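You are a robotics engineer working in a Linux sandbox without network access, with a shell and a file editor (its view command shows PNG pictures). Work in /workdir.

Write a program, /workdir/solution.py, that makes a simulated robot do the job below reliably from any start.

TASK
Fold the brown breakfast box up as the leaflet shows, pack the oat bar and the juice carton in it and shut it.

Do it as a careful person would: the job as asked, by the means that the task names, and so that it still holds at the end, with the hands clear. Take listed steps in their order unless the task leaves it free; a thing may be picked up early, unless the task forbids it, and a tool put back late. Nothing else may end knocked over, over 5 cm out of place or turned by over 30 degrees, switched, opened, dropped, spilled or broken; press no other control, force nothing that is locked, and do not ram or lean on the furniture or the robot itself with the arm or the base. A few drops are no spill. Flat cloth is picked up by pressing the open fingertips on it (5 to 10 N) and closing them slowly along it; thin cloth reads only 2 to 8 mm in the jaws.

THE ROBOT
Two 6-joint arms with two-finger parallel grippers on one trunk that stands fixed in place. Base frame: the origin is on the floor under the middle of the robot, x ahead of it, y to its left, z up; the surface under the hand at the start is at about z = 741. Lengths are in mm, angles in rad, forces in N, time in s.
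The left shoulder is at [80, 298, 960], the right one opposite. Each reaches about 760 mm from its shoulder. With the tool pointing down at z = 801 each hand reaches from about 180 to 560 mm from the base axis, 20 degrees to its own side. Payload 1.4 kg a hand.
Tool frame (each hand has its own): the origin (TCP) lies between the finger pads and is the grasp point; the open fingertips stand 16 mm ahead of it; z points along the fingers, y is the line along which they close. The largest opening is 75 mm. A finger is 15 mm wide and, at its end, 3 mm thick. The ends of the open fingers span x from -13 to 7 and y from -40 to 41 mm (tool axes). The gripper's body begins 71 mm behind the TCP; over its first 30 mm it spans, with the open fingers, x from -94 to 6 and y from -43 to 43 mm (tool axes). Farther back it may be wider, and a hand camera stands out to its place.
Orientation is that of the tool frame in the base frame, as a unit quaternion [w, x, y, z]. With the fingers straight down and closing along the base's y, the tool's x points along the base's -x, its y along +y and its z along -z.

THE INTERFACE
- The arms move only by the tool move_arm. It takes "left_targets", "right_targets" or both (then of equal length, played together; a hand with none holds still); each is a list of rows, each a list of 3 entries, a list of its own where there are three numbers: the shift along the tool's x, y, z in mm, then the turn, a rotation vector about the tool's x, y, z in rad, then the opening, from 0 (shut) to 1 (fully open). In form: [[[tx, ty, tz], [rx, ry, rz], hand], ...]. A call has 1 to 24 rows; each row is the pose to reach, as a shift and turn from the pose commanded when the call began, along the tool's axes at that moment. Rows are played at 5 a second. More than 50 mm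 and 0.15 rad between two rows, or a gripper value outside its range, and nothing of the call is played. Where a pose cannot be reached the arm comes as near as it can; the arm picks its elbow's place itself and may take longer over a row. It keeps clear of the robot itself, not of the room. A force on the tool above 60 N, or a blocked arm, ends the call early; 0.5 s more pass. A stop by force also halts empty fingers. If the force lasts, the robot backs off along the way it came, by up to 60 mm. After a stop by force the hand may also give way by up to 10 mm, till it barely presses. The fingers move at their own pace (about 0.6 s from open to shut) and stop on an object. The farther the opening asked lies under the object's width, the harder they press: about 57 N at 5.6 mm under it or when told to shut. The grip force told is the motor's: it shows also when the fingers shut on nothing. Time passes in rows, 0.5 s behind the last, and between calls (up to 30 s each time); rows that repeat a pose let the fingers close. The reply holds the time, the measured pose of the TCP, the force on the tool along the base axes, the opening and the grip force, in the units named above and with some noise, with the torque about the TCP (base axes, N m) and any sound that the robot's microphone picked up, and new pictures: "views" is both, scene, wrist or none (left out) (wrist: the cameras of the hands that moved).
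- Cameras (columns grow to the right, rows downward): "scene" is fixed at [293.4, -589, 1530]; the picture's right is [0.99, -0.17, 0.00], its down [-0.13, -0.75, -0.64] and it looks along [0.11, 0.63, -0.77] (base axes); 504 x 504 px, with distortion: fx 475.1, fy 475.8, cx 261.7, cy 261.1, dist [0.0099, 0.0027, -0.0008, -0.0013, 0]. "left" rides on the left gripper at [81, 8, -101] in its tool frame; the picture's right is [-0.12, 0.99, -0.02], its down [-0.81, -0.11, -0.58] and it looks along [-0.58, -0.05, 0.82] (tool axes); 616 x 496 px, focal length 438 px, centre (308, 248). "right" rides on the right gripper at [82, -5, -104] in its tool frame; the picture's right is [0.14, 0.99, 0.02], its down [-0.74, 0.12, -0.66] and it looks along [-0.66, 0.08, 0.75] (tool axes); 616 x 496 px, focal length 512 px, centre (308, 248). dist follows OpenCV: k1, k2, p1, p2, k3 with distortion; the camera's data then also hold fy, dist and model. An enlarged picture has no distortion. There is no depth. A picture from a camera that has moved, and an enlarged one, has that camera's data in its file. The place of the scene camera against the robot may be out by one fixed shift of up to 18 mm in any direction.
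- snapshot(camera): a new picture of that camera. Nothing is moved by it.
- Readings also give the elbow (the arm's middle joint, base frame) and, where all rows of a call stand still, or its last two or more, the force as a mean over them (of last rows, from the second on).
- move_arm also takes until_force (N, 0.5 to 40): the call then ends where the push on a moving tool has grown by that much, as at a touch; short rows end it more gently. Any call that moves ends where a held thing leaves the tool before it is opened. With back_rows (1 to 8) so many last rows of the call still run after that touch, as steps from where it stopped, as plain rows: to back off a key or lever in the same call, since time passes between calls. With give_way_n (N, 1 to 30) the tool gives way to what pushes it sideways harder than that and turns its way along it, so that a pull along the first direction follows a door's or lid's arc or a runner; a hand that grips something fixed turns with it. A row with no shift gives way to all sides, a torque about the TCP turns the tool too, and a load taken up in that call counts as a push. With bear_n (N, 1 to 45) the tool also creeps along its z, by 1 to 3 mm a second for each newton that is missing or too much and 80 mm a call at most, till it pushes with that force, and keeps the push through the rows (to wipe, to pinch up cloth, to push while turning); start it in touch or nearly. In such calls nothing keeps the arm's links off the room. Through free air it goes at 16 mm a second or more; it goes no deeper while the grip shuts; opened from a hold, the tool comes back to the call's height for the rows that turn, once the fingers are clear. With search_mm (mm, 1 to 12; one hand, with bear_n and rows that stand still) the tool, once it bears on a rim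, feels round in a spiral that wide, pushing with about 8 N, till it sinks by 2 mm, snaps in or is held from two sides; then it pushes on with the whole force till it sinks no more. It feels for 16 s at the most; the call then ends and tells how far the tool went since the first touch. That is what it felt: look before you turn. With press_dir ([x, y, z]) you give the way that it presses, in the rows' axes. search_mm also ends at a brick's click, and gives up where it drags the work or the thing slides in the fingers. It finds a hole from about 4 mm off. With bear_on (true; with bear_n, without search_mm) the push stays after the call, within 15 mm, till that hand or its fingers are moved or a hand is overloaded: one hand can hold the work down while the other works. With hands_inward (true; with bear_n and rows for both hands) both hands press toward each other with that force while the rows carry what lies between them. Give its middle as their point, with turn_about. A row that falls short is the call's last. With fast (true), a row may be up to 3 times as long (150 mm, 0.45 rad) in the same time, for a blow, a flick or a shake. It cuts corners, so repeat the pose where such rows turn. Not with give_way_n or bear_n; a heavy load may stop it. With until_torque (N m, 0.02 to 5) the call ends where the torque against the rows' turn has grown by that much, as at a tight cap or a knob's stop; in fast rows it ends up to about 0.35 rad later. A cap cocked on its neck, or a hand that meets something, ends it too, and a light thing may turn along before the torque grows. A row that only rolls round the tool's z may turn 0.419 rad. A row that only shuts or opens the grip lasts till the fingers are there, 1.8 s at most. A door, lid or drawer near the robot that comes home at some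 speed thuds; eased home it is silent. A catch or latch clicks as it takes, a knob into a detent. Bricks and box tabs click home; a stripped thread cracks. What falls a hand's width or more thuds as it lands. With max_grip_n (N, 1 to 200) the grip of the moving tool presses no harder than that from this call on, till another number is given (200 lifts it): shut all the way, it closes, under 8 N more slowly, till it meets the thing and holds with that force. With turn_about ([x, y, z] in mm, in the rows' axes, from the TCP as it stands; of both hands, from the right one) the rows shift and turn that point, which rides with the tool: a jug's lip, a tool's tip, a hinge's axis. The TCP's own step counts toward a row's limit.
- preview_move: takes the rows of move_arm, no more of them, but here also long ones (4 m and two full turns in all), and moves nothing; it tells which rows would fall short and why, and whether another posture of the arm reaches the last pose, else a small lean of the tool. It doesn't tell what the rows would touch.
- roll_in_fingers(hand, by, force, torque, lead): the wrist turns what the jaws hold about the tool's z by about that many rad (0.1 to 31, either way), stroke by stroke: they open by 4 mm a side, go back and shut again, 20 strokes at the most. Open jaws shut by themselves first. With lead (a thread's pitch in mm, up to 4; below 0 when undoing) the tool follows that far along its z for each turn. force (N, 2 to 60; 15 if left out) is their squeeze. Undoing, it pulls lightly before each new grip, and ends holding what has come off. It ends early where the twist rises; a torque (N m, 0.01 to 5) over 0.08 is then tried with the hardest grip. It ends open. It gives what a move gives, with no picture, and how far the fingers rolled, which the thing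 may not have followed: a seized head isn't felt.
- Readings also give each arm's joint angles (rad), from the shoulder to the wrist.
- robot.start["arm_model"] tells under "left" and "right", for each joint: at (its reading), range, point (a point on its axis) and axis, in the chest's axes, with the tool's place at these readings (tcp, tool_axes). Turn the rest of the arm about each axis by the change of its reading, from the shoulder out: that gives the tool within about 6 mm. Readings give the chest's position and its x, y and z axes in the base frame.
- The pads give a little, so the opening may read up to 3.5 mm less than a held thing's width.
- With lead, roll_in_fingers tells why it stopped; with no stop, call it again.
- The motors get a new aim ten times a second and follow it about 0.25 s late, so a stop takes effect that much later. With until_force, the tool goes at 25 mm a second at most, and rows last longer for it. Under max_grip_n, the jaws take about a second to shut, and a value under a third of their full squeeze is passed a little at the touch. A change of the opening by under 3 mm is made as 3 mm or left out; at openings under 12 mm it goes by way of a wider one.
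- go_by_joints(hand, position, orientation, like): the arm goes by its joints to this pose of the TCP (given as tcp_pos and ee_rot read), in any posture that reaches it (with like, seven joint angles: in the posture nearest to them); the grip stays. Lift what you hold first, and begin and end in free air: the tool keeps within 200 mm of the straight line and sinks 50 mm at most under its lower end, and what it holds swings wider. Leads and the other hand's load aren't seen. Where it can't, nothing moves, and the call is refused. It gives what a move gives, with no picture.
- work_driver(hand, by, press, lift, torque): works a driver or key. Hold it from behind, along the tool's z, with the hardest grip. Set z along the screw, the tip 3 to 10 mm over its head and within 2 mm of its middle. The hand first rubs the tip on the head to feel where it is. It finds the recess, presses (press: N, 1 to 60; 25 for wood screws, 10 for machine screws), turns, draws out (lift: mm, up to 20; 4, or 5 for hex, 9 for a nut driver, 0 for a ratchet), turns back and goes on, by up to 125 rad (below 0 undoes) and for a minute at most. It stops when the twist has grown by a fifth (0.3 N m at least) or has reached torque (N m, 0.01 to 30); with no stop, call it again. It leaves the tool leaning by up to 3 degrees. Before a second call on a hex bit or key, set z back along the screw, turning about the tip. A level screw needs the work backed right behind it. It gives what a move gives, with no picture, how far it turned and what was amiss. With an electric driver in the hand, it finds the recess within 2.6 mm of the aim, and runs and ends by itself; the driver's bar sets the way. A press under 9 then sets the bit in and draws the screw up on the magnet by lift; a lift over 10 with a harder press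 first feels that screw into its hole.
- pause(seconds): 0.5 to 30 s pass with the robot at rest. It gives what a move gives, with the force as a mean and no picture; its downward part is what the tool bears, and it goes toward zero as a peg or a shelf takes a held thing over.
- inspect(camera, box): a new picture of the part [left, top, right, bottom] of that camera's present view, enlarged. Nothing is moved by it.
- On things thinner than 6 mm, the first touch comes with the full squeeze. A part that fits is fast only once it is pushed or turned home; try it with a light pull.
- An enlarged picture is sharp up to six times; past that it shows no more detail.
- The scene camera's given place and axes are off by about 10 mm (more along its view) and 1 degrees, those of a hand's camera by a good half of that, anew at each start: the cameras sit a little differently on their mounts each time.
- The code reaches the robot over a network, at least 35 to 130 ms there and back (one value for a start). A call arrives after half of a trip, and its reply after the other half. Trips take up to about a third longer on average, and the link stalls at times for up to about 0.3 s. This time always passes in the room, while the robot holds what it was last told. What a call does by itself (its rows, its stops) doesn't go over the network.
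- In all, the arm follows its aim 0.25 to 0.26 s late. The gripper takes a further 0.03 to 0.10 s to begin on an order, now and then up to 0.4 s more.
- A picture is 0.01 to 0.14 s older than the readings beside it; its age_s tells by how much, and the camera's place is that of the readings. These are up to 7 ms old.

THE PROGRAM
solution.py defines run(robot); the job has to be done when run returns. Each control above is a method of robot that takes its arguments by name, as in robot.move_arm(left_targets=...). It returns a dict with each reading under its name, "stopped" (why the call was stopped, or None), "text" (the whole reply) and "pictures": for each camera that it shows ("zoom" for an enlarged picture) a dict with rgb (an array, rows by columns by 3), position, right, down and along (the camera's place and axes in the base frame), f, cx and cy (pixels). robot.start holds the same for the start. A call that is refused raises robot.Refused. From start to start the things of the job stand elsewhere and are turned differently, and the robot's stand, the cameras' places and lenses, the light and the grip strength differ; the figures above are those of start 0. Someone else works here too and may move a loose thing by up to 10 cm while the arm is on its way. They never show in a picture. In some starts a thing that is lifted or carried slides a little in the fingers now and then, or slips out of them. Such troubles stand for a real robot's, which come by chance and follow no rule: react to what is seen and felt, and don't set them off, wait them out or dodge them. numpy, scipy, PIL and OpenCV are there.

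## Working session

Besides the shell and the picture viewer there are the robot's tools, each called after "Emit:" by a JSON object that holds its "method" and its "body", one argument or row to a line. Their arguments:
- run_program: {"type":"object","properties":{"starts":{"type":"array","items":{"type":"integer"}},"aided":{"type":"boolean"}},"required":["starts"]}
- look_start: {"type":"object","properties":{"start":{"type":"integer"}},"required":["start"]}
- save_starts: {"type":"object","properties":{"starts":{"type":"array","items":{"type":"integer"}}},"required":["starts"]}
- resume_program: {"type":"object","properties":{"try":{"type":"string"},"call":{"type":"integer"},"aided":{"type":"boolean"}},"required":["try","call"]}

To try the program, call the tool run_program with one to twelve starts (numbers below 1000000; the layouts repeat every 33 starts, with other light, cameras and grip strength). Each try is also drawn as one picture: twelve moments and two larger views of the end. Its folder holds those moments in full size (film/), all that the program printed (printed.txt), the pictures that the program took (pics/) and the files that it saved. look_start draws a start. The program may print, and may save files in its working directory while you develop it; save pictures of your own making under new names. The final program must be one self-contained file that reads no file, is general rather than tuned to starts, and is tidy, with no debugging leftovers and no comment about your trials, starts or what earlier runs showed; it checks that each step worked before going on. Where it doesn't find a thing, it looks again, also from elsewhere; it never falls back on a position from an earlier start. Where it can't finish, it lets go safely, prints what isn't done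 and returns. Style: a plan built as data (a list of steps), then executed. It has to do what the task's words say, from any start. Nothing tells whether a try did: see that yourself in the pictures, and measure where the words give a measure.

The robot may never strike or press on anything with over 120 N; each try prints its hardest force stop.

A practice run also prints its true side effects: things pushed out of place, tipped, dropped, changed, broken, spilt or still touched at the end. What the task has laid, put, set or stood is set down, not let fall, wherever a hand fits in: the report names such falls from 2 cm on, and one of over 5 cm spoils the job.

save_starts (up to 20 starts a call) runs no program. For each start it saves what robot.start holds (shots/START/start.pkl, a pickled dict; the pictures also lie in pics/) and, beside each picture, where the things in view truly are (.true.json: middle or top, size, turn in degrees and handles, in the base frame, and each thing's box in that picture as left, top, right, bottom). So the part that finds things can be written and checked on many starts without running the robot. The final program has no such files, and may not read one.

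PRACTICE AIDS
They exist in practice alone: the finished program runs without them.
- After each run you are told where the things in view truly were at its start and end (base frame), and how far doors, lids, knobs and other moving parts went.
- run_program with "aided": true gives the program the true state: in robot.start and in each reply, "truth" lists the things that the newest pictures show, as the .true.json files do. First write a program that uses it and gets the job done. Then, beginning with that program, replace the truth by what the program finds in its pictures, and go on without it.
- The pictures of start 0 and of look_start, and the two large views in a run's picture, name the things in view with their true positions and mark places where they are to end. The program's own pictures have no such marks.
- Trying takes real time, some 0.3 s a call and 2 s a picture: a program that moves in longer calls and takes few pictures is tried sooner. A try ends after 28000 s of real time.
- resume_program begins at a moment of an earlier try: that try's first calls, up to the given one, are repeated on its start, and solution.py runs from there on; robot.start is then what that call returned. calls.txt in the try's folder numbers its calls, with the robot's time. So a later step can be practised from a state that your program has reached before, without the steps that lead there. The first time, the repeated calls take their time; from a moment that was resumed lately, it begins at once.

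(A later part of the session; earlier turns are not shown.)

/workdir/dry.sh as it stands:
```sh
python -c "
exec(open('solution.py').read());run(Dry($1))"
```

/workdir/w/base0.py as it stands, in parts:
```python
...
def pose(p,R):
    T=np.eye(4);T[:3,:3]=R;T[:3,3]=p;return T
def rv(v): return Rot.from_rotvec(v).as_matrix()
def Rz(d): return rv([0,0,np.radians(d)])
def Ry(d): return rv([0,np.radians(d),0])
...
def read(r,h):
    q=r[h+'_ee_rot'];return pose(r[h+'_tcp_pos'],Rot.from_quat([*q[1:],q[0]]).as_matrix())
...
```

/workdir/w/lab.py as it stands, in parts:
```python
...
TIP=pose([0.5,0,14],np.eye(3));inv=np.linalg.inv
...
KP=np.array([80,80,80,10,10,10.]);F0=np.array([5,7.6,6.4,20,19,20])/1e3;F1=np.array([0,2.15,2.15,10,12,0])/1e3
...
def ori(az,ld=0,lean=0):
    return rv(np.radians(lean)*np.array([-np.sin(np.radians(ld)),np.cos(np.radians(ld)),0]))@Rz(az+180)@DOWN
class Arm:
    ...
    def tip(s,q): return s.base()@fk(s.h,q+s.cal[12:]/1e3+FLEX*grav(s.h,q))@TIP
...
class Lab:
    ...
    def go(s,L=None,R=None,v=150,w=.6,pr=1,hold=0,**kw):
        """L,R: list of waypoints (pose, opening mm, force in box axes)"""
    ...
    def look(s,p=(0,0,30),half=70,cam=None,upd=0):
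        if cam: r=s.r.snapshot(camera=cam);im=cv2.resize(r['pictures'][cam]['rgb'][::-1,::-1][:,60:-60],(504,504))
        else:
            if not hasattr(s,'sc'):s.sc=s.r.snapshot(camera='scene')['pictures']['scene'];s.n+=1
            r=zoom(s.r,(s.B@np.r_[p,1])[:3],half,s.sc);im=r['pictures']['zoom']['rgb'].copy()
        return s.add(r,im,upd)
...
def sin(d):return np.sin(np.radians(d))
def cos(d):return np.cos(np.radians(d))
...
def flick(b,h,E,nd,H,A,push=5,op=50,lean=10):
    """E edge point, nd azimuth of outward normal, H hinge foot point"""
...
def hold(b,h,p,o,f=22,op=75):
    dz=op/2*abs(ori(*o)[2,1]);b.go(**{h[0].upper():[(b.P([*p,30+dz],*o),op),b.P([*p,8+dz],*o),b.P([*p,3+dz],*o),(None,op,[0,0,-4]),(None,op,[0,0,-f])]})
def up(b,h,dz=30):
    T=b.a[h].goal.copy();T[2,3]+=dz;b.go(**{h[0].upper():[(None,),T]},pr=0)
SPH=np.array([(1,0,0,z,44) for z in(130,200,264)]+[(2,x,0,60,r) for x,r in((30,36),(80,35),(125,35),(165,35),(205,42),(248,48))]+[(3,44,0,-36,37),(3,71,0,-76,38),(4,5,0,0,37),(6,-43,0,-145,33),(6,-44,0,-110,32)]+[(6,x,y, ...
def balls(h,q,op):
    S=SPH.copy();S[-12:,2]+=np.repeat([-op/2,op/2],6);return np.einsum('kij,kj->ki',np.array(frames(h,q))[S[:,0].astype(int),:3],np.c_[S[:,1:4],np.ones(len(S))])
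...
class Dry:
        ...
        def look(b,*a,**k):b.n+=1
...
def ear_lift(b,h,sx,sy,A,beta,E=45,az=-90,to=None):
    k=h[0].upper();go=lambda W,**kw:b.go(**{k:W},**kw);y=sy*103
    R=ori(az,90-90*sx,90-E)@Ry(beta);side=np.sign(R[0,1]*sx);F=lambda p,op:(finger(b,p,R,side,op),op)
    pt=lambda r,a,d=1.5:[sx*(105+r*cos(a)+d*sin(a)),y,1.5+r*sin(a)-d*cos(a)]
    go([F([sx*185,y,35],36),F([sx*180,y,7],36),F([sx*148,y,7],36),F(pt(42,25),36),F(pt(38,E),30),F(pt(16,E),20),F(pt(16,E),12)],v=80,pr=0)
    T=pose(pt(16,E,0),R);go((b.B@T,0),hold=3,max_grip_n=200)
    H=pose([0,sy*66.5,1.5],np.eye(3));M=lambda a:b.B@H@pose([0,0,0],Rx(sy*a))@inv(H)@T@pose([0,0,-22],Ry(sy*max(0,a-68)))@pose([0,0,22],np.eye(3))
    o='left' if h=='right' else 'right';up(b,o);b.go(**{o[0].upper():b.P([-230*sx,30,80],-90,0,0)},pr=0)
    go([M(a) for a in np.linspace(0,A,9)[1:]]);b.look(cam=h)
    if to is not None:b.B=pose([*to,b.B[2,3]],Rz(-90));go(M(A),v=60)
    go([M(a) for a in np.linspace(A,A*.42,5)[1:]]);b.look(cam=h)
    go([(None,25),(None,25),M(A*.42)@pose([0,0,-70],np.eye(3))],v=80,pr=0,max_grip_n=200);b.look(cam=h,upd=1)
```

Emit:
{"method": "resume_program", "body": {
  "try": "024_start6",
  "call": 20,
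  "aided": true
}}

```text
start 6: the program ran to its end; ended at 92 s after 41 calls; force stops 0; side effects: togo left inner is still touched; picture: runs/027_start6/film.png
truly, at the start (base frame, mm): brown breakfast box middle [405.0, 51.0, 734.0], turned -86.0 degrees; oat bar middle [398.0, 422.0, 742.0], turned -111.0 degrees; brown breakfast box inside top [409.0, 51.0, 735.0], turned -86.0 degrees; juice carton middle [639.0, -189.0, 748.0], turned -176.0 degrees; brown breakfast box left front ear middle [297.0, 179.0, 734.0], turned to -0.0 degrees (shut 90.0, open 0.0); brown breakfast box left outer wall middle [396.0, 194.0, 734.0], turned to 0.0 degrees (shut 90.0, open 0.0); brown breakfast box left wall top middle [393.0, 231.0, 734.0], turned to 0.0 degrees (shut 90.0, open 0.0); brown breakfast box left inner wall middle [391.0, 269.0, 734.0], turned to 0.0 degrees (shut 90.0, open 0.0); brown breakfast box front wall middle [304.0, 45.0, 734.0], turned to 0.0 degrees (shut 90.0, open 0.0); brown breakfast box left back ear middle [496.0, 192.0, 734.0], turned to 0.0 degrees (shut 90.0, open 0.0); brown breakfast box back wall middle [506.0, 57.0, 734.0], turned to -0.0 degrees (shut 90.0, open 0.0); brown breakfast box right inner wall middle [418.0, -167.0, 734.0], turned to 0.0 degrees (shut 90.0, open 0.0); brown breakfast box right front ear middle [314.0, -90.0, 734.0], turned to -0.0 degrees (shut 90.0, open 0.0); brown breakfast box right outer wall middle [414.0, -92.0, 734.0], turned to 0.0 degrees (shut 90.0, open 0.0); brown breakfast box right wall top middle [416.0, -130.0, 734.0], turned to 0.0 degrees (shut 90.0, open 0.0); brown breakfast box left lid wing middle [598.0, 186.0, 734.0], turned to 0.0 degrees (shut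 90.0, open 0.0)
truly, at the end (base frame, mm): brown breakfast box middle [365.0, 16.0, 734.0], turned -86.0 degrees; oat bar middle [398.0, 422.0, 742.0], turned -111.0 degrees; brown breakfast box inside top [369.0, 16.0, 735.0], turned -86.0 degrees; juice carton middle [639.0, -189.0, 748.0], turned -176.0 degrees; brown breakfast box left inner wall middle [348.0, 233.0, 734.0], turned to 0.2 degrees (shut 90.0, open 0.0); brown breakfast box left wall top middle [351.0, 196.0, 734.0], turned to -0.2 degrees (shut 90.0, open 0.0); brown breakfast box left outer wall middle [354.0, 158.0, 734.0], turned to 0.0 degrees (shut 90.0, open 0.0); brown breakfast box left front ear middle [255.0, 143.0, 735.0], turned to 0.5 degrees (shut 90.0, open 0.0); brown breakfast box left back ear middle [451.0, 158.0, 749.0], turned to -0.1 degrees (shut 90.0, open 0.0); brown breakfast box right back ear middle [466.0, -110.0, 759.0], turned to 22.0 degrees (shut 90.0, open 0.0); brown breakfast box right inner wall middle [381.0, -202.0, 734.0], turned to -0.1 degrees (shut 90.0, open 0.0); brown breakfast box right lid wing middle [560.0, -93.0, 797.0], turned to 7.9 degrees (shut 90.0, open 0.0); brown breakfast box right wall top middle [378.0, -165.0, 734.0], turned to -0.1 degrees (shut 90.0, open 0.0); brown breakfast box right outer wall middle [375.0, -127.0, 734.0], turned to 0.1 degrees (shut 90.0, open 0.0); brown breakfast box left lid wing middle [543.0, 152.0, 793.0], turned to 0.0 degrees (shut 90.0, open 0.0); brown breakfast box front wall middle [264.0, 8.0, 734.0], turned to 0.8 degrees (shut 90.0, open 0.0)
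truly, parts that move: brown breakfast box left front ear turns from 90 (shut) to 0 (open) degrees: -0 at the start, -0 to 0.5 on the way, 0.5 at the end; brown breakfast box left outer wall turns from 90 (shut) to 0 (open) degrees: 0 at the start, 0 to 1.9 on the way, 0 at the end; brown breakfast box left wall top turns from 90 (shut) to 0 (open) degrees: 0 at the start, -0.2 to 0 on the way, -0.2 at the end; brown breakfast box left inner wall turns from 90 (shut) to 0 (open) degrees: 0 at the start, 0 to 0.2 on the way, 0.2 at the end; brown breakfast box front wall turns from 90 (shut) to 0 (open) degrees: 0 at the start, 0 to 7.4 on the way, 0.8 at the end; brown breakfast box left back ear turns from 90 (shut) to 0 (open) degrees: 0 at the start, -0.2 to 0 on the way, -0.1 at the end; brown breakfast box back wall turns from 90 (shut) to 0 (open) degrees: -0 at the start, -0 to 79.1 on the way, 26.3 at the end; brown breakfast box right inner wall turns from 90 (shut) to 0 (open) degrees: 0 at the start, -0.1 to 0 on the way, -0.1 at the end
resumed (np.float64(0.7999999999999545), '/workdir/runs/024_start6/state.pkl')
2 r [116.3 103.   12.8] err [ 1.2 -0.9 -1. ] f [-0.6 -0.4 -0.5] op 2.2
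5 r [116.3  69.7  39.6] err [ -0.5 -13.8  -3.4] f [-3.   4.2 -3.8] op 2.2
   # 6  box [-6.  -2.8  1. ] -2.5 t1 bw=65 rbe=42
7 r [116.3  69.7  39.6] err [ -3.2 -10.1  -3. ] f [-0.4  2.1 -1.7] op 2.2
8 r [116.3  93.1  28.9] err [-3.2  6.7 -0.1] f [ 0.9 -1.5 -0.2] op 2.2
   # 9  box [-5.6  6.6  0. ] -0.3 t0 bw=30 rbe=43
   # 11  box [-7.7 -1.6  0. ] -2.3 t0 bw=26 rbe=22
12 l [-65. -30.   9.] err [ -8.1 -14.3  -6. ] f [  0.1   1.1 -21.3] op 39.4
   # 14  box [0.1 0.  0. ] 0.0 t0
15 r [ 85.  150.6  63. ] err [  7.6   3.4 -11.7] f [-2.  -0.6  1.5] op 0.0
   # 16  box [-5.2  7.2  0. ] 4.4 t0 bw=44 rlw=6
17 r [ 80.  118.3  91.4] err [ 10.8  10.8 -12.8] f [-2.9 -1.9  1.5] op 0.0
   # 18  box [-6.7  9.3  5. ] 5.6 t4 bw=60 fw=4 rlw=9
19 r [ 80.   77.2 104.5] err [ 14.2  17.8 -12.4] f [-4.8 -3.4  0.5] op 0.0
   # 20  box [-6.7  8.5  8. ] 5.6 t7 bw=79 fw=7 low=2
21 r [ 80.   34.3 100. ] err [ 12.5   8.  -14.9] f [-5.4 -1.3  1. ] op 0.0
   # 22  box [-6.5  8.4  6. ] 5.1 t5 fw=5 rlw=25
   # 24  box [-8.8 10.9  0. ] 6.7 t0 bw=26 fw=1 rlw=8
26 l [-216.    0.    3.] err [-1.7 -5.9 -1.8] f [  0.2   0.6 -18.9] op 53.7
   # 28  box [-0.   0.3  0. ] -0.2 t0 low=-0
29 r [ 85.  114.5  93.5] err [ 1.8  0.9 -1.8] f [-0.7  0.1  0.1] op 0.0
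   # 30  box [-0.   0.3  0. ] -0.2 t0
31 r [ 80.   53.4 104.3] err [ 1.4  4.7 -3.5] f [ 0.  -1.5  0. ] op 0.0
   # 32  box [-0.   0.3  0. ] -0.2 t0
33 r [80.  -3.1 78.7] err [ 0.8 -4.5 -2.3] f [-0.5  0.4 -0.2] op 0.0
   # 34  box [0.  0.2 0. ] -0.2 t0
35 r [ 80.  -35.4  25.7] err [-0.8 -5.1 -2.1] f [0.9 0.7 0.6] op 0.0
   # 36  box [0.  0.2 0. ] -0.2 t0
   # 38  box [0.  0.2 0. ] -0.2 t0
   # 39  box [-0. -0.  0.] 0.0 t0
   # 41  box [-0. -0.  0.] 0.0 t0
```

View /workdir/w/m.png

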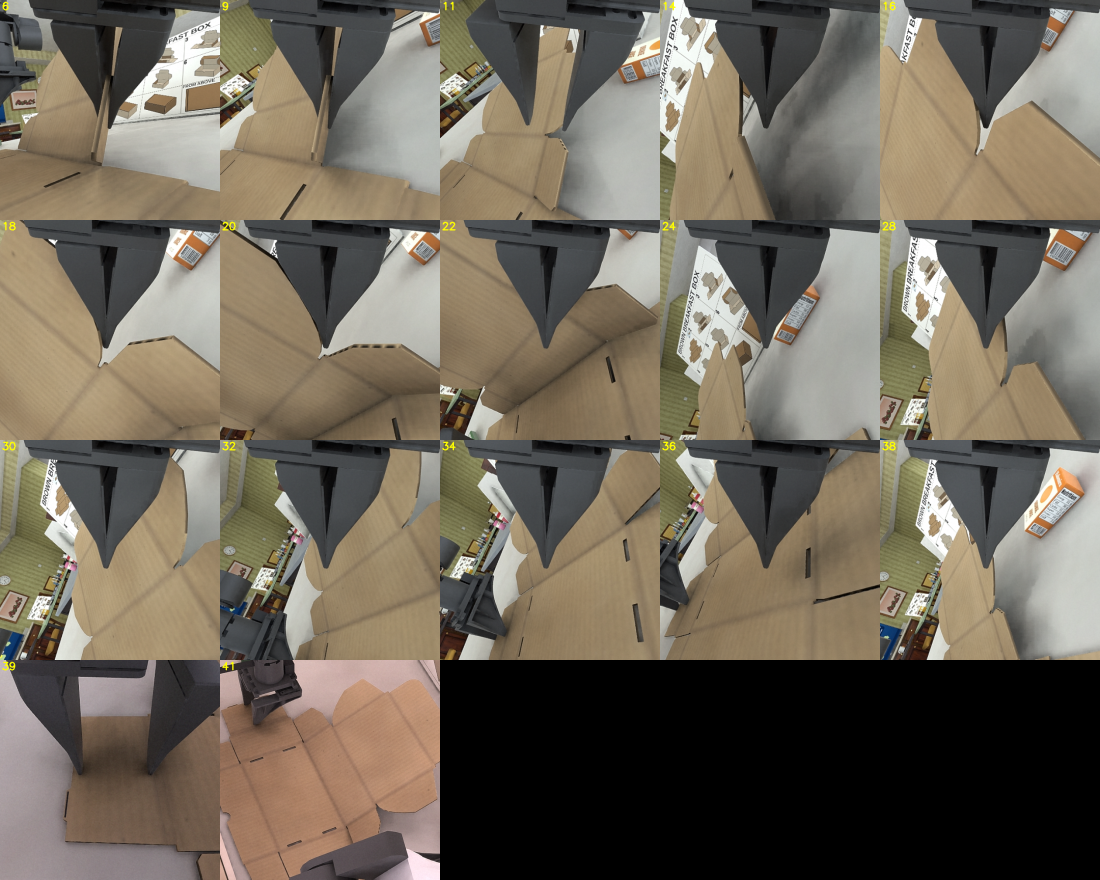

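```bash
cd /workdir && sed -n 28,34p runs/027_start6/calls.txt | cut -c1-80; cat > solution.py <<'E'
exec(open('/workdir/w/lab.py').read())
def back_push(b,A0,A1):
    P=b.P
    def pt(A,d=75,r=150):
        R=Rz(np.interp(A,[20,90],[-25,0]))@ori(-90,0,np.interp(A,[20,40,120,170],[70,76,70,50]))
        r=np.interp(A,[20,90,130,170],[150,130,120,105])
        return P([82,66.5+r*cos(A)+4*sin(A),r*sin(A)-4*cos(A)],R)@pose([0,0,d-75],np.eye(3))
    b.go(R=[P([230,90,90],-90,-20,55),(pt(A0-10,-50),0),pt(A0-18,-25),pt(A0-18,25)],pr=0);b.look(cam='right')
    b.go(R=[pt(A0-5,50),pt(A0+10)]);b.look(cam='right')
    S=np.linspace(A0+10,A1,4)
    for a,c in zip(S,S[1:]):
        b.go(R=[pt(A) for A in np.linspace(a,c,4)[1:]]);b.look(cam='right')
    E=A1*.55-32
    b.go(R=[pt(A) for A in np.linspace(A1,E,7)[1:]]+[pt(E,-50)],pr=0,v=80);b.look(cam='right',upd=1)
def run(robot):
    b=Lab(robot);P=b.P
    hold(b,'left',(-50,0),(180,225,25),op=40)
    back_push(b,26,110)
    up(b,'left');hold(b,'left',(-216,0),(270,0,0),op=54)
    back_push(b,50,168);b.look(cam='left');b.look((0,60,80),100)
E
sh dry.sh "'027',30" 2>&1 | tail -4
```

```text
28 51.8 s move_arm
29 51.9 s snapshot
30 54.6 s move_arm
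31 54.6 s snapshot
32 59.9 s move_arm
33 62.9 s move_arm
34 63.0 s snapshot
```

Emit:
{"method": "resume_program", "body": {
  "try": "027_start6",
  "call": 31,
  "aided": true
}}

```text
start 6: the program ran to its end; ended at 98 s after 31 calls; force stops 0; side effects: togo left inner is still touched; picture: runs/028_start6/film.png
truly, at the start (base frame, mm): brown breakfast box middle [405.0, 51.0, 734.0], turned -86.0 degrees; oat bar middle [398.0, 422.0, 742.0], turned -111.0 degrees; brown breakfast box inside top [409.0, 51.0, 735.0], turned -86.0 degrees; juice carton middle [639.0, -189.0, 748.0], turned -176.0 degrees; brown breakfast box left front ear middle [297.0, 179.0, 734.0], turned to -0.0 degrees (shut 90.0, open 0.0); brown breakfast box left outer wall middle [396.0, 194.0, 734.0], turned to 0.0 degrees (shut 90.0, open 0.0); brown breakfast box left wall top middle [393.0, 231.0, 734.0], turned to 0.0 degrees (shut 90.0, open 0.0); brown breakfast box left inner wall middle [391.0, 269.0, 734.0], turned to 0.0 degrees (shut 90.0, open 0.0); brown breakfast box front wall middle [304.0, 45.0, 734.0], turned to 0.0 degrees (shut 90.0, open 0.0); brown breakfast box left back ear middle [496.0, 192.0, 734.0], turned to 0.0 degrees (shut 90.0, open 0.0); brown breakfast box back wall middle [506.0, 57.0, 734.0], turned to -0.0 degrees (shut 90.0, open 0.0); brown breakfast box right inner wall middle [418.0, -167.0, 734.0], turned to 0.0 degrees (shut 90.0, open 0.0); brown breakfast box right front ear middle [314.0, -90.0, 734.0], turned to -0.0 degrees (shut 90.0, open 0.0); brown breakfast box right outer wall middle [414.0, -92.0, 734.0], turned to 0.0 degrees (shut 90.0, open 0.0); brown breakfast box right wall top middle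 [416.0, -130.0, 734.0], turned to 0.0 degrees (shut 90.0, open 0.0); brown breakfast box left lid wing middle [598.0, 186.0, 734.0], turned to 0.0 degrees (shut 90.0, open 0.0)
truly, at the end (base frame, mm): brown breakfast box middle [359.0, 11.0, 734.0], turned -88.0 degrees; oat bar middle [398.0, 422.0, 742.0], turned -111.0 degrees; brown breakfast box inside top [363.0, 12.0, 735.0], turned -88.0 degrees; juice carton middle [639.0, -189.0, 748.0], turned -176.0 degrees; brown breakfast box left inner wall middle [353.0, 230.0, 734.0], turned to 0.3 degrees (shut 90.0, open 0.0); brown breakfast box left wall top middle [354.0, 192.0, 734.0], turned to -0.2 degrees (shut 90.0, open 0.0); brown breakfast box left outer wall middle [355.0, 154.0, 734.0], turned to 0.0 degrees (shut 90.0, open 0.0); brown breakfast box left front ear middle [256.0, 144.0, 735.0], turned to 1.0 degrees (shut 90.0, open 0.0); brown breakfast box left back ear middle [451.0, 149.0, 750.0], turned to 1.1 degrees (shut 90.0, open 0.0); brown breakfast box right lid wing middle [547.0, -106.0, 800.0], turned to 10.0 degrees (shut 90.0, open 0.0); brown breakfast box right back ear middle [453.0, -119.0, 759.0], turned to 21.7 degrees (shut 90.0, open 0.0); brown breakfast box right inner wall middle [365.0, -207.0, 734.0], turned to -0.4 degrees (shut 90.0, open 0.0); brown breakfast box right wall top middle [364.0, -169.0, 734.0], turned to -0.2 degrees (shut 90.0, open 0.0); brown breakfast box right outer wall middle [363.0, -131.0, 734.0], turned to 0.3 degrees (shut 90.0, open 0.0); brown breakfast box left lid wing middle [542.0, 139.0, 796.0], turned to 0.0 degrees (shut 90.0, open 0.0); brown breakfast box front wall middle [258.0, 9.0, 735.0], turned to 1.0 degrees (shut 90.0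, open 0.0)
truly, parts that move: brown breakfast box left front ear turns from 90 (shut) to 0 (open) degrees: -0 at the start, -0 to 1 on the way, 1 at the end; brown breakfast box left outer wall turns from 90 (shut) to 0 (open) degrees: 0 at the start, 0 to 0.4 on the way, 0 at the end; brown breakfast box left wall top turns from 90 (shut) to 0 (open) degrees: 0 at the start, -0.2 to 0 on the way, -0.2 at the end; brown breakfast box left inner wall turns from 90 (shut) to 0 (open) degrees: 0 at the start, 0 to 0.3 on the way, 0.3 at the end; brown breakfast box front wall turns from 90 (shut) to 0 (open) degrees: 0 at the start, 0 to 1.2 on the way, 1 at the end; brown breakfast box left back ear turns from 90 (shut) to 0 (open) degrees: 0 at the start, 0 to 1.1 on the way, 1.1 at the end; brown breakfast box back wall turns from 90 (shut) to 0 (open) degrees: -0 at the start, -0 to 96.5 on the way, 27.8 at the end; brown breakfast box right inner wall turns from 90 (shut) to 0 (open) degrees: 0 at the start, -0.4 to 0 on the way, -0.4 at the end
resumed (np.float64(1.000000000000142), '/workdir/runs/027_start6/state.pkl')
1 l [-50.   0.   9.] err [ -7.3 -12.3  -5.2] f [ -0.2   0.1 -19.1] op 39.4
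   # 3  box [-7.6 -1.6  0. ] -2.3 t0 bw=26 rbe=22
4 r [ 82.  186.5  82.2] err [15.   7.7 -9.5] f [-4.9  0.  -0.1] op 0.0
   # 5  box [-10.4   2.4   0. ] 0.7 t0 bw=40 rlw=13
6 r [ 82.  137.8 118.7] err [ 5.9  5.7 -7.2] f [-1.6 -1.5 -0.3] op 0.0
   # 7  box [-11.4   3.6   0. ] 1.3 t0 bw=57 l=4 rlw=28
8 r [ 82.   81.2 130.6] err [ 4.5 10.  -2.7] f [-0.5 -3.6 -0.8] op 0.0
   # 9  box [-11.4   3.8   0. ] 1.5 t0 bw=83 rlw=11
10 r [ 82.   27.5 118.8] err [ 5.3 28.4  6.7] f [-0.9 -6.1 -1.8] op 0.0
   # 11  box [-11.4   3.6   0. ] 1.3 t0 bw=96 l=7
   # 13  box [-11.4   3.6   0. ] 1.3 t0 bw=40 l=1
15 l [-216.    0.    3.] err [-2.  -5.6 -1.9] f [  0.4   0.5 -19.1] op 53.7
   # 17  box [0.2 0.3 0. ] 0.3 t0 bw=28 l=-1
18 r [ 82.  139.2 118. ] err [ 0.1 -0.1 -0.4] f [-0.  -0.  -0.3] op 0.0
   # 19  box [0.2 0.3 0. ] 0.3 t0
20 r [ 82.   57.  128.2] err [ 1.4 -0.1 -4.9] f [-0.  -1.   0.1] op 0.0
   # 21  box [0.2 0.3 0. ] 0.3 t0
22 r [ 82.  -10.3  91.3] err [ 0.7 -4.2 -1.2] f [-1.1  0.6 -0.6] op 0.0
   # 23  box [0.  0.2 0. ] 0.3 t0
24 r [ 82.  -36.1  25.9] err [-2.1 -2.7  0. ] f [1.4 0.1 0.2] op 0.0
   # 25  box [0.  0.2 0. ] 0.3 t0
   # 28  box [-0.   0.3  0. ] 0.3 t0
   # 29  box [ 0.1 -0.1  0. ] -0.0 t0
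   # 31  box [0. 0. 0.] -0.0 t0
```

View /workdir/w/m.png

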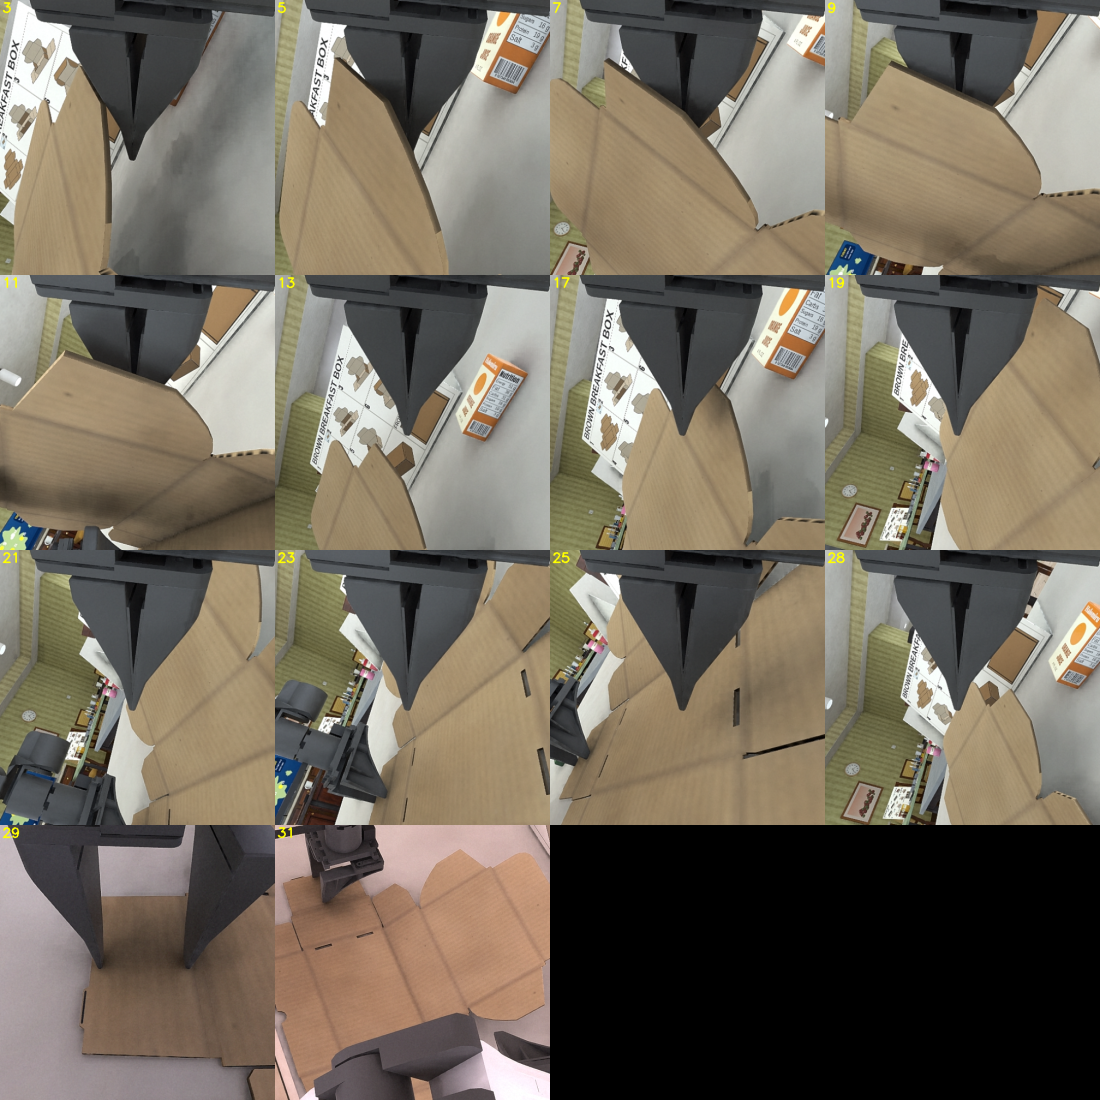

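```bash
cd /workdir && cat >> w/lab.py <<'E'
def _panels():
    rect=lambda a,b,c,d:[(a,c),(b,c),(b,d),(a,d)]
    sym=lambda P:P+[(-x,y) for x,y in P[::-1]]
    D={'base':(None,0,0,rect(-108.3,108.3,-66.5,66.5)),
       'fw':('base',(0,-1),66.5,sym([(105,-66.5),(105,-135.3),(10.8,-135.3),(9.4,-130),(5.5,-125.8)])),
       'bw':('base',(0,1),66.5,rect(-105,105,66.5,135.8)),'l':('bw',(0,1),135.8,rect(-97,97,135.8,265.3)),
       'tf':('l',(0,1),265.3,sym([(92.3,265.3),(92.3,306),(90.8,314),(86,322),(78.5,326.7),(69.5,328.4)]))}
    for k,s in(('l',-1),('r',1)):
        m=lambda P,t=1:[(s*x,t*y) for x,y in P];ear=[(105,70),(163,70),(167,73.8),(167,117.5),(142,130.6),(105,133.2)]
        D[k+'fe']=('fw',(s,0),105,m(ear,-1));D[k+'be']=('bw',(s,0),105,m(ear))
        D[k+'ow']=('base',(s,0),108.3,m(rect(108.3,177.4,-67.8,67.8)));D[k+'wt']=(k+'ow',(s,0),177.4,m(rect(177.4,184.1,-63.6,63.6)))
        D[k+'iw']=(k+'wt',(s,0),184.1,m([(184.1,-63.3),(250.3,-60.6),(250.3,60.6),(184.1,63.3)]))
        D[k+'lw']=('l',(s,0),96.8,m([(97,138.6),(107,139.8),(116.5,144.2),(125,150.5),(137,163.3),(148.5,179),(156.8,194),(156.8,237.3),(97,259)]))
    return D
PANELS=_panels()
def folded(ang):
    F={}
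    for k,(par,o,d,_) in PANELS.items():
        if par is None:F[k]=np.eye(4);continue
        o=np.r_[o,0.];c=o*d+[0,0,1.5];R=rv(np.cross(o,[0,0,1])*np.radians(ang.get(k,0)));F[k]=F[par]@pose(c-R@c,R)
    return F
def polydist(P,Q):
    Q=np.array(Q,float);E=np.roll(Q,-1,0)-Q;D=P[:,None]-Q;t=((D*E).sum(-1)/(E*E).sum(-1)).clip(0,1);d=np.linalg.norm(D-t[...,None]*E,axis=-1).min(1)
    c=((D[...,1]<0)!=(D[...,1]<E[:,1]))&(D[...,0]<E[:,0]*D[...,1]/np.where(E[:,1]==0,1,E[:,1]));return np.where(c.sum(1)%2,0,d)
FING=np.array([(x,t/2,14-s,t/2) for s in(1.5,4,7,10,14,18,23,28,34,41,49,58,68,78) for t in[np.interp(s,[0,15,35,65],[3,5.5,12,23])] for w in[np.interp(s,[0,15,35,80],[11,15,27,90])] for x in np.linspace(6-t/2,6-w+t/2,4)])
BODY=np.array([(x,y,-82,11) for x in np.linspace(-83,-5,6) for y in np.linspace(-32,32,5)])
def gaps(b,h,q,op):
    a=b.a[h];I=inv(b.B);T=I@a.tip(q)@inv(TIP);S=np.vstack([FING*[1,s,1,1]+[0,s*op/2,0,0] for s in(1,-1)]+[BODY])
    P=np.vstack([S[:,:3]@T[:3,:3].T+T[:3,3],balls(h,q,op)[:-12]@I[:3,:3].T+I[:3,3]]);r=np.r_[S[:,3],SPH[:-12,4]]
    nm=[f'f{14-z:.0f}' for z in FING[:,2]]*2+['body']*len(BODY)+['cam' if s[0]==6 and s[1]>20 else f'L{s[0]:.0f}' for s in SPH[:-12]]
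    d=P[:,2]-r;out={'table':(d.min(),nm[d.argmin()])}
    for k,F in folded(b.ang).items():
        Q=(P-F[:3,3])@F[:3,:3];d=np.hypot(polydist(Q[:,:2],PANELS[k][3]),Q[:,2]-1.5)-1.5-r;out[k]=(d.min(),nm[d.argmin()])
    return out
_play2=Lab.play
def play2(s,rows,**kw):
    if isinstance(s.r,Dry):
        for h in rows:
            R=[(s.a[h].cmd,rows[h][0][1])]+rows[h];R=[(p[0]+(q[0]-p[0])*t,q[1]) for p,q in zip(R,R[1:]) for t in(.33,.67,1)]
            G=[gaps(s,h,*w) for w in R];o=[]
            for k in G[0]:
                i=np.argmin([g[k][0] for g in G]);d,n=G[i][k]
                if d<10:o.append(f'{k}:{d:.0f}{n}@{(i+1)/len(G):.1f}')
            if o:print('  gap',s.n+1,h[0],*o)
    _play2(s,rows,**kw)
Lab.play=play2
def expect(b,**k):
    if isinstance(b.r,Dry):b.ang.update(k)
Lab.expect=expect;Lab.ang={}
_dinit=Dry.__init__
def dinit(s,*a):
    _dinit(s,*a);KP[:]=1e9;F0[:]=1e-9;F1[:]=0
Dry.__init__=dinit
E
cat > solution.py <<'E'
exec(open('/workdir/w/lab.py').read())
def back_push(b,A0,A1):
    P=b.P
    def pt(A,X=82,d=4):
        R=Rz(np.interp(A,[20,90],[-25,0]))@ori(-90,0,np.interp(A,[20,40,120,170],[70,76,70,50]))
        r=np.interp(A,[20,90,130,170],[150,130,120,105])
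        return P([X,66.5+r*cos(A)+d*sin(A),r*sin(A)-d*cos(A)],R)
    b.expect(bw=A0,rbe=22)
    b.go(R=[P([230,90,90],-90,-20,55),(pt(A0,200,20),0),pt(A0,180,35),pt(A0,130,35)],pr=0);b.look(cam='right')
    b.expect(bw=A0+25);b.go(R=[pt(A0+10,112,28),pt(A0+25,95,15)]);b.look(cam='right')
    S=np.linspace(A0+25,A1,4)
    for a,c in zip(S,S[1:]):
        b.expect(bw=c);b.go(R=[pt(A) for A in np.linspace(a,c,4)[1:]]);b.look(cam='right')
    E=A1*.55-22
    if isinstance(b.r,Dry):b.go(L=(None,))
    b.go(R=[pt(A) for A in np.linspace(A1,E,7)[1:]]+[pt(E,100,40),pt(E,200,40)],pr=0,v=80);b.look(cam='right',upd=1)
def run(robot):
    b=Lab(robot);P=b.P
    back_push(b,40,168);b.look(cam='left');b.look((0,60,80),100)
E
sh dry.sh "'028',46" 2>&1 | tail -14
```

```text
  gap 3 r l:7f7@1.0 rlw:-12f68@1.0
  gap 5 r l:-3f4@1.0 rlw:-3f18@1.0
  gap 7 r l:-3f4@1.0 rlw:-1f14@1.0
  gap 9 r l:-2f2@1.0 rlw:5f10@1.0
  gap 11 l table:-20f2@0.1 low:7f23@0.1 lwt:0f23@0.1 liw:-4f23@0.1
  gap 12 r l:3f2@0.0 rlw:9f10@0.0
```

Emit:
{"method": "resume_program", "body": {
  "try": "028_start6",
  "call": 46,
  "aided": true
}}

```text
start 6: the program ran to its end; ended at 98 s after 16 calls; force stops 0; side effects: togo left inner is still touched; picture: runs/029_start6/film.png
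truly, at the start (base frame, mm): brown breakfast box middle [405.0, 51.0, 734.0], turned -86.0 degrees; oat bar middle [398.0, 422.0, 742.0], turned -111.0 degrees; brown breakfast box inside top [409.0, 51.0, 735.0], turned -86.0 degrees; juice carton middle [639.0, -189.0, 748.0], turned -176.0 degrees; brown breakfast box left front ear middle [297.0, 179.0, 734.0], turned to -0.0 degrees (shut 90.0, open 0.0); brown breakfast box left outer wall middle [396.0, 194.0, 734.0], turned to 0.0 degrees (shut 90.0, open 0.0); brown breakfast box left wall top middle [393.0, 231.0, 734.0], turned to 0.0 degrees (shut 90.0, open 0.0); brown breakfast box left inner wall middle [391.0, 269.0, 734.0], turned to 0.0 degrees (shut 90.0, open 0.0); brown breakfast box front wall middle [304.0, 45.0, 734.0], turned to 0.0 degrees (shut 90.0, open 0.0); brown breakfast box left back ear middle [496.0, 192.0, 734.0], turned to 0.0 degrees (shut 90.0, open 0.0); brown breakfast box back wall middle [506.0, 57.0, 734.0], turned to -0.0 degrees (shut 90.0, open 0.0); brown breakfast box right inner wall middle [418.0, -167.0, 734.0], turned to 0.0 degrees (shut 90.0, open 0.0); brown breakfast box right front ear middle [314.0, -90.0, 734.0], turned to -0.0 degrees (shut 90.0, open 0.0); brown breakfast box right outer wall middle [414.0, -92.0, 734.0], turned to 0.0 degrees (shut 90.0, open 0.0); brown breakfast box right wall top middle [416.0, -130.0, 734.0], turned to 0.0 degrees (shut 90.0, open 0.0); brown breakfast box left lid wing middle [598.0, 186.0, 734.0], turned to 0.0 degrees (shut 90.0, open 0.0)
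truly, at the end (base frame, mm): brown breakfast box middle [359.0, 11.0, 734.0], turned -89.0 degrees; oat bar middle [398.0, 422.0, 742.0], turned -111.0 degrees; brown breakfast box inside top [363.0, 11.0, 735.0], turned -89.0 degrees; juice carton middle [639.0, -189.0, 748.0], turned -176.0 degrees; brown breakfast box left inner wall middle [353.0, 229.0, 734.0], turned to 0.2 degrees (shut 90.0, open 0.0); brown breakfast box left wall top middle [354.0, 192.0, 734.0], turned to -0.2 degrees (shut 90.0, open 0.0); brown breakfast box left outer wall middle [355.0, 154.0, 734.0], turned to 0.0 degrees (shut 90.0, open 0.0); brown breakfast box right lid wing middle [444.0, -109.0, 865.0], turned to 10.3 degrees (shut 90.0, open 0.0); brown breakfast box left back ear middle [433.0, 148.0, 765.0], turned to -1.1 degrees (shut 90.0, open 0.0); brown breakfast box left front ear middle [256.0, 144.0, 735.0], turned to 1.4 degrees (shut 90.0, open 0.0); brown breakfast box right back ear middle [437.0, -122.0, 766.0], turned to 3.0 degrees (shut 90.0, open 0.0); brown breakfast box left lid wing middle [443.0, 136.0, 866.0], turned to 0.0 degrees (shut 90.0, open 0.0); brown breakfast box right inner wall middle [364.0, -207.0, 736.0], turned to 1.3 degrees (shut 90.0, open 0.0); brown breakfast box right outer wall middle [362.0, -132.0, 734.0], turned to -0.0 degrees (shut 90.0, open 0.0); brown breakfast box lid middle [446.0, 14.0, 864.0], turned to 19.2 degrees (shut 90.0, open 0.0); brown breakfast box back wall middle [436.0, 13.0, 767.0], turned to 71.7 degrees (shut 90.0, open 0.0)
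truly, parts that move: brown breakfast box left front ear turns from 90 (shut) to 0 (open) degrees: -0 at the start, -0 to 1.7 on the way, 1.4 at the end; brown breakfast box left outer wall turns from 90 (shut) to 0 (open) degrees: 0 at the start, 0 to 1.9 on the way, 0 at the end; brown breakfast box left wall top turns from 90 (shut) to 0 (open) degrees: 0 at the start, -0.3 to 1.5 on the way, -0.2 at the end; brown breakfast box left inner wall turns from 90 (shut) to 0 (open) degrees: 0 at the start, 0 to 0.5 on the way, 0.2 at the end; brown breakfast box front wall turns from 90 (shut) to 0 (open) degrees: 0 at the start, 0 to 1.2 on the way, 1.1 at the end; brown breakfast box left back ear turns from 90 (shut) to 0 (open) degrees: 0 at the start, -4.9 to 0 on the way, -1.1 at the end; brown breakfast box back wall turns from 90 (shut) to 0 (open) degrees: -0 at the start, -0 to 139 on the way, 71.7 at the end; brown breakfast box right inner wall turns from 90 (shut) to 0 (open) degrees: 0 at the start, 0 to 1.3 on the way, 1.3 at the end
resumed (np.float64(0.5999999999999943), '/workdir/runs/028_start6/state.pkl')
   # 2  box [0.1 0.  0. ] 0.0 t0 bw=40 rbe=22 rlw=10
3 r [ 95.  138.1 118. ] err [2.9 3.1 0. ] f [-0.9 -1.1 -1.3] op 0.0
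   # 4  box [-0.5  0.   9. ] -0.1 t4 bw=58 low=2 rlw=16
5 r [ 82.   49.7 126.6] err [ 4.5 10.1 -3. ] f [-1.2 -3.1 -0.9] op 0.0
   # 6  box [0.1 0.  3. ] 0.0 t2 bw=96 l=3 lfe=2 rlw=10
7 r [ 82.  -12.5  88.6] err [1.2 2.8 4.3] f [-2.  -0.5 -1.7] op 0.0
   # 8  box [0.1 0.  2. ] 0.0 t1 bw=131 l=7 rbe=7 row=-5 rwt=2
9 r [ 82.  -36.1  25.9] err [-8.4 10.2 19.5] f [-1.7 -1.  -6.7] op 0.0
   # 10  box [ 0. -0.  0.] -0.0 t0 bw=139 l=44 lbe=-5 low=0 rbe=-4 row=0
   # 13  box [ 0. -0.  0.] -0.0 t0 bw=72 l=19 lbe=-1 rbe=3
   # 14  box [-0.  0.  0.] 0.0 t0
   # 16  box [0. 0. 0.] 0.0 t0
```

View /workdir/w/m.png

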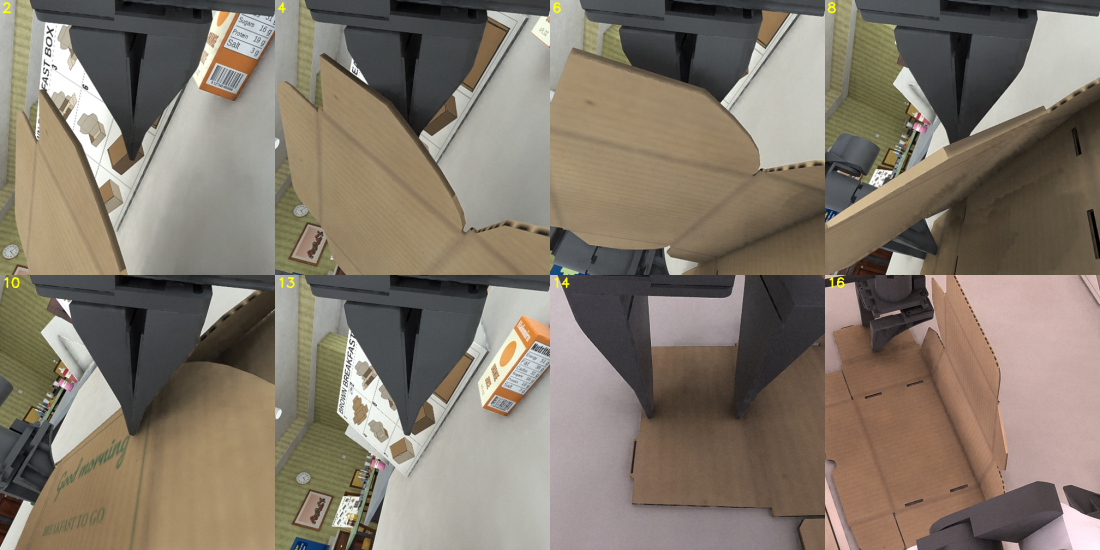

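```bash
cd /workdir && python - <<'E'
s=open('w/lab.py').read()
s=s.replace("b.B=pose([*to,b.B[2,3]],Rz(-90))","b.B=pose([*to[:2],b.B[2,3]],Rz(to[2]))")
s=s.replace("@pose([0,0,-22],Ry(sy*max(0,a-68)))@pose([0,0,22],np.eye(3))","")
s=s.replace("    go([M(a) for a in np.linspace(0,A,9)[1:]]);b.look(cam=h)\n","    go([M(a) for a in np.linspace(0,A,9)[1:]]);b.look(cam=h);w='b' if sy>0 else 'f';b.expect(**{w+'w':A,h[0]+w+'e':E});chk(b,h)\n")
s=s.replace("b.P([-230*sx,30,80],-90,0,0)","b.P([-240*sx,0,80],-90,0,0)")
s+='''
def chk(b,h):
    if isinstance(b.r,Dry):print('  END',end='');b.go(**{h[0].upper():(None,)});print(end='\\r')
def back_push(b,A0,A1,wait=25):
    P=b.P
    def pt(A,X=None,d=4):
        R=Rz(np.interp(A,[20,90],[-10,0]))@ori(-90,0,np.interp(A,[20,40,110,140],[70,76,70,55]))
        r=np.interp(A,[20,90,110,138],[150,130,120,88]);X=X or np.interp(A,[90,130],[82,65])
        return P([X,66.5+r*cos(A)+d*sin(A),r*sin(A)-d*cos(A)],R)
    b.expect(bw=A0,rbe=22)
    b.go(R=[P([230,90,90],-90,-20,55),(pt(A0,200,20),0),pt(A0,180,35),pt(A0,130,35)],pr=0);b.look(cam='right')
    b.expect(bw=A0+25);b.go(R=[pt(A0+10,115,28),pt(A0+25,98,18)]);b.look(cam='right')
    S=np.linspace(A0+25,A1,3)
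    for a,c in zip(S,S[1:]):
        b.expect(bw=c);b.go(R=[pt(A) for A in np.linspace(a,c,5)[1:]]);b.look(cam='right')
    b.r.pause(seconds=wait);b.look(cam='right')
    E=62
    b.go(R=[pt(A) for A in np.linspace(A1,E,7)[1:]]+[pt(E,100,35),pt(E,210,35)],pr=0,v=80);b.look(cam='right',upd=1);b.expect(bw=78,rbe=10)
'''
open('w/lab.py','w').write(s)
E
cat > solution.py <<'E'
exec(open('/workdir/w/lab.py').read())
def front_push(b,A0,A1=142,X=-55):
    P=b.P
    pt=lambda A,r=52,d=4:P([X,-66.5-r*cos(A)-d*sin(A),1.5+r*sin(A)-d*cos(A)],180,270,np.interp(A,[40,110],[25,0]))
    b.expect(fw=A0,lfe=20)
    b.go(L=[P([-200,-100,130],-120,225,20),(P([X,-140,90],180,270,25),0),P([X,-140,22],180,270,25)],pr=0);b.look(cam='left')
    b.expect(fw=90);b.go(L=[P([X,-115,25],180,270,25)]+[pt(A) for A in(60,75,90)]);b.look(cam='left')
    b.expect(fw=A1);b.go(L=[pt(A) for A in(105,120,132)]+[(pt(A1),0,[0,2.5,-3])]);b.look(cam='left')
    b.r.pause(seconds=25);b.look(cam='left')
    b.go(L=[pt(A) for A in(130,115,100,85,70)]+[P([X,-115,60],180,270,15),P([X,-115,110],180,270,15)],v=80,pr=0);b.look(cam='left',upd=1)
def run(robot):
    b=Lab(robot);P=b.P
    ear_lift(b,'right',1,1,68,22,to=(420,0,-108))
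    hold(b,'left',(-216,0),(270,0,0),op=54)
    back_push(b,26,139)
    up(b,'left');b.go(R=[P([240,60,130],-90,0,30)],pr=0);hold(b,'right',(60,-25),(0,-45,25),op=40)
    flick(b,'left',(-167,-96),180,(-105,-96),62)
    ear_lift(b,'left',-1,-1,90,45)
    hold(b,'right',(175,0),(270,0,0),op=60)
    front_push(b,45)
    b.look((0,0,50),100)
E
sh dry.sh "'024',20" 2>&1 | tail -44
```

```text
Traceback (most recent call last):
  File "<string>", line 2, in <module>
    exec(open('solution.py').read());run(Dry('024',20))
                                     ~~~^^^^^^^^^^^^^^^
  File "<string>", line 18, in run
  File "<string>", line 190, in ear_lift
  File "<string>", line 187, in <lambda>
  File "<string>", line 81, in go
  File "<string>", line 26, in solve
RuntimeError: limit left [375.4 188.6 789. ] [ 0.2  1.2  1.   1.5  1.1 -0.5]
  gap 1 r table:4f2@0.5 rbe:1f2@0.6
  gap 2 r table:10f2@0.2 rbe:7f2@0.2
  gap 3 l table:-45f2@0.0 base:-9f41@0.1 fw:-7f34@0.1 low:-8f49@0.0
  gap 5 r rbe:8f2@0.0
  END  gap 7 r rbe:-2f2@0.3
  gap 8 r rbe:-8f41@0.7
  gap 9 r bw:7f2@0.4 rbe:-8f41@0.2 rlw:-15L6@0.7
  gap 11 r bw:2f2@0.0 rbe:2f2@0.0 rlw:-13f68@0.3
  gap 13 l table:3f2@1.0 low:7f2@1.0 lwt:1f2@1.0 liw:-0f2@1.0
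  gap 16 r rlw:-9f58@1.0
  gap 18 r l:-3f4@1.0 rlw:-3f18@1.0
  gap 20 r l:-3f2@1.0 rlw:7f28@1.0
  gap 23 r l:1f2@0.0 rlw:9f28@0.0
  gap 25 l table:3f2@0.0 low:7f2@0.0 lwt:1f2@0.0 liw:-0f2@0.0
  gap 27 r table:1f2@1.0 base:-2f2@1.0 rlw:6f78@0.3
  gap 29 l table:6f2@1.0 lfe:6f2@1.0
  gap 30 l table:-0f2@0.3 lfe:-1f2@1.0
  gap 31 l table:2f2@0.0 lfe:-1f2@0.0
flick left [-167.  -96.    0.] [array([5., 6.]), array([0., 0.]), array([-32.9,  54.8])]
```

```bash
cd /workdir && sed -i "s/-1,-1,90,45/-1,-1,90,-45/" solution.py && sh dry.sh "'024',20" 2>&1 | grep -v '^  File\|gap [0-9] \|gap [12][0-9] ' | tail -44
```

```text
Traceback (most recent call last):
RuntimeError: limit left [403.5 127.7 770.5] [0.2 1.4 0.6 1.7 1.1 0.5]
  gap 30 l table:-0f2@0.3 lfe:-1f2@1.0
  gap 31 l table:2f2@0.0 lfe:-1f2@0.0
flick left [-167.  -96.    0.] [array([5., 6.]), array([0., 0.]), array([-32.9,  54.8])]
  gap 35 l table:3f2@0.6 lfe:-0f2@0.7
  gap 36 l table:9f2@0.2 lfe:6f2@0.2
  gap 37 r table:1f2@0.0 base:-2f2@0.0
```

```bash
cd /workdir && python - <<'E'
s=open('w/lab.py').read()
i=s.index("    H=pose([0,sy*66.5,1.5]");j=s.index("def _panels")
s=s[:i]+'''    w='b' if sy>0 else 'f';e=h[0]+w+'e';ang=lambda a:{w+'w':a,e:E if sy>0 else np.interp(a,[30,90],[E,15])};G=inv(folded(ang(0))[e])@T;M=lambda a:b.B@folded(ang(a))[e]@G
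    o='left' if h=='right' else 'right';up(b,o);b.go(**{o[0].upper():b.P([-240*sx,-30,80],-90,0,0)},pr=0)
    S=A if sy>0 else 30
    go([M(a) for a in np.linspace(0,S,7)[1:]]);b.look(cam=h)
    b.B=pose([*to[:2],b.B[2,3]],Rz(to[2]));go([M(a) for a in np.linspace(S,A,5)],v=60);b.expect(**ang(A));chk(b,h);b.look(cam=h)
    Z=A*.55-(12 if sy>0 else 5);go([M(a) for a in np.linspace(A,Z,5)[1:]],pr=0);b.expect(**ang(Z))
    go([(None,25),(None,25),M(Z)@pose([0,0,-70],np.eye(3))],v=80,pr=0);b.look(cam=h,upd=1)
'''+s[j:]
open('w/lab.py','w').write(s)
E
sed -i "s/-1,-1,90,-45/-1,-1,90,-45,to=(430,0,-90)/" solution.py && sh dry.sh "'024',20" 2>&1 | grep -v '^  File\|gap [0-9] \|gap [12][0-9] ' | tail -44
```

```text
  gap 30 l table:-0f2@0.3 lfe:-1f2@1.0
  gap 31 l table:2f2@0.0 lfe:-1f2@0.0
flick left [-167.  -96.    0.] [array([5., 6.]), array([0., 0.]), array([-32.9,  54.8])]
  gap 35 l table:3f2@0.6 lfe:-0f2@0.7
  gap 36 l table:9f2@0.2 lfe:6f2@0.2
  gap 37 r table:1f2@0.0 base:-2f2@0.0
  gap 39 l table:9f2@0.1 lfe:6f2@0.1
  END  gap 42 l lfe:-2f2@0.3
  gap 44 l fw:10f2@0.2 lfe:-7f34@0.3
  gap 47 r table:3f2@1.0 rbe:3f78@1.0 row:-0f2@1.0 riw:-0f2@1.0 rlw:-24L3@1.0
  gap 50 l fw:-1f18@1.0
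  gap 52 l fw:1f2@1.0
  gap 55 l fw:5f2@0.0
```

```bash
cd /workdir && sed -i "s/hold(b,'right',(175,0),(270,0,0),op=60)/hold(b,'right',(180,-20),(270,-45,12),op=60)/" solution.py && sh dry.sh "'024',20" 2>&1 | tail -4
```

```text
  gap 47 r table:2f2@1.0 row:8f2@1.0 riw:-1f2@1.0
  gap 50 l fw:-1f18@1.0
  gap 52 l fw:1f2@1.0
  gap 55 l fw:5f2@0.0
```

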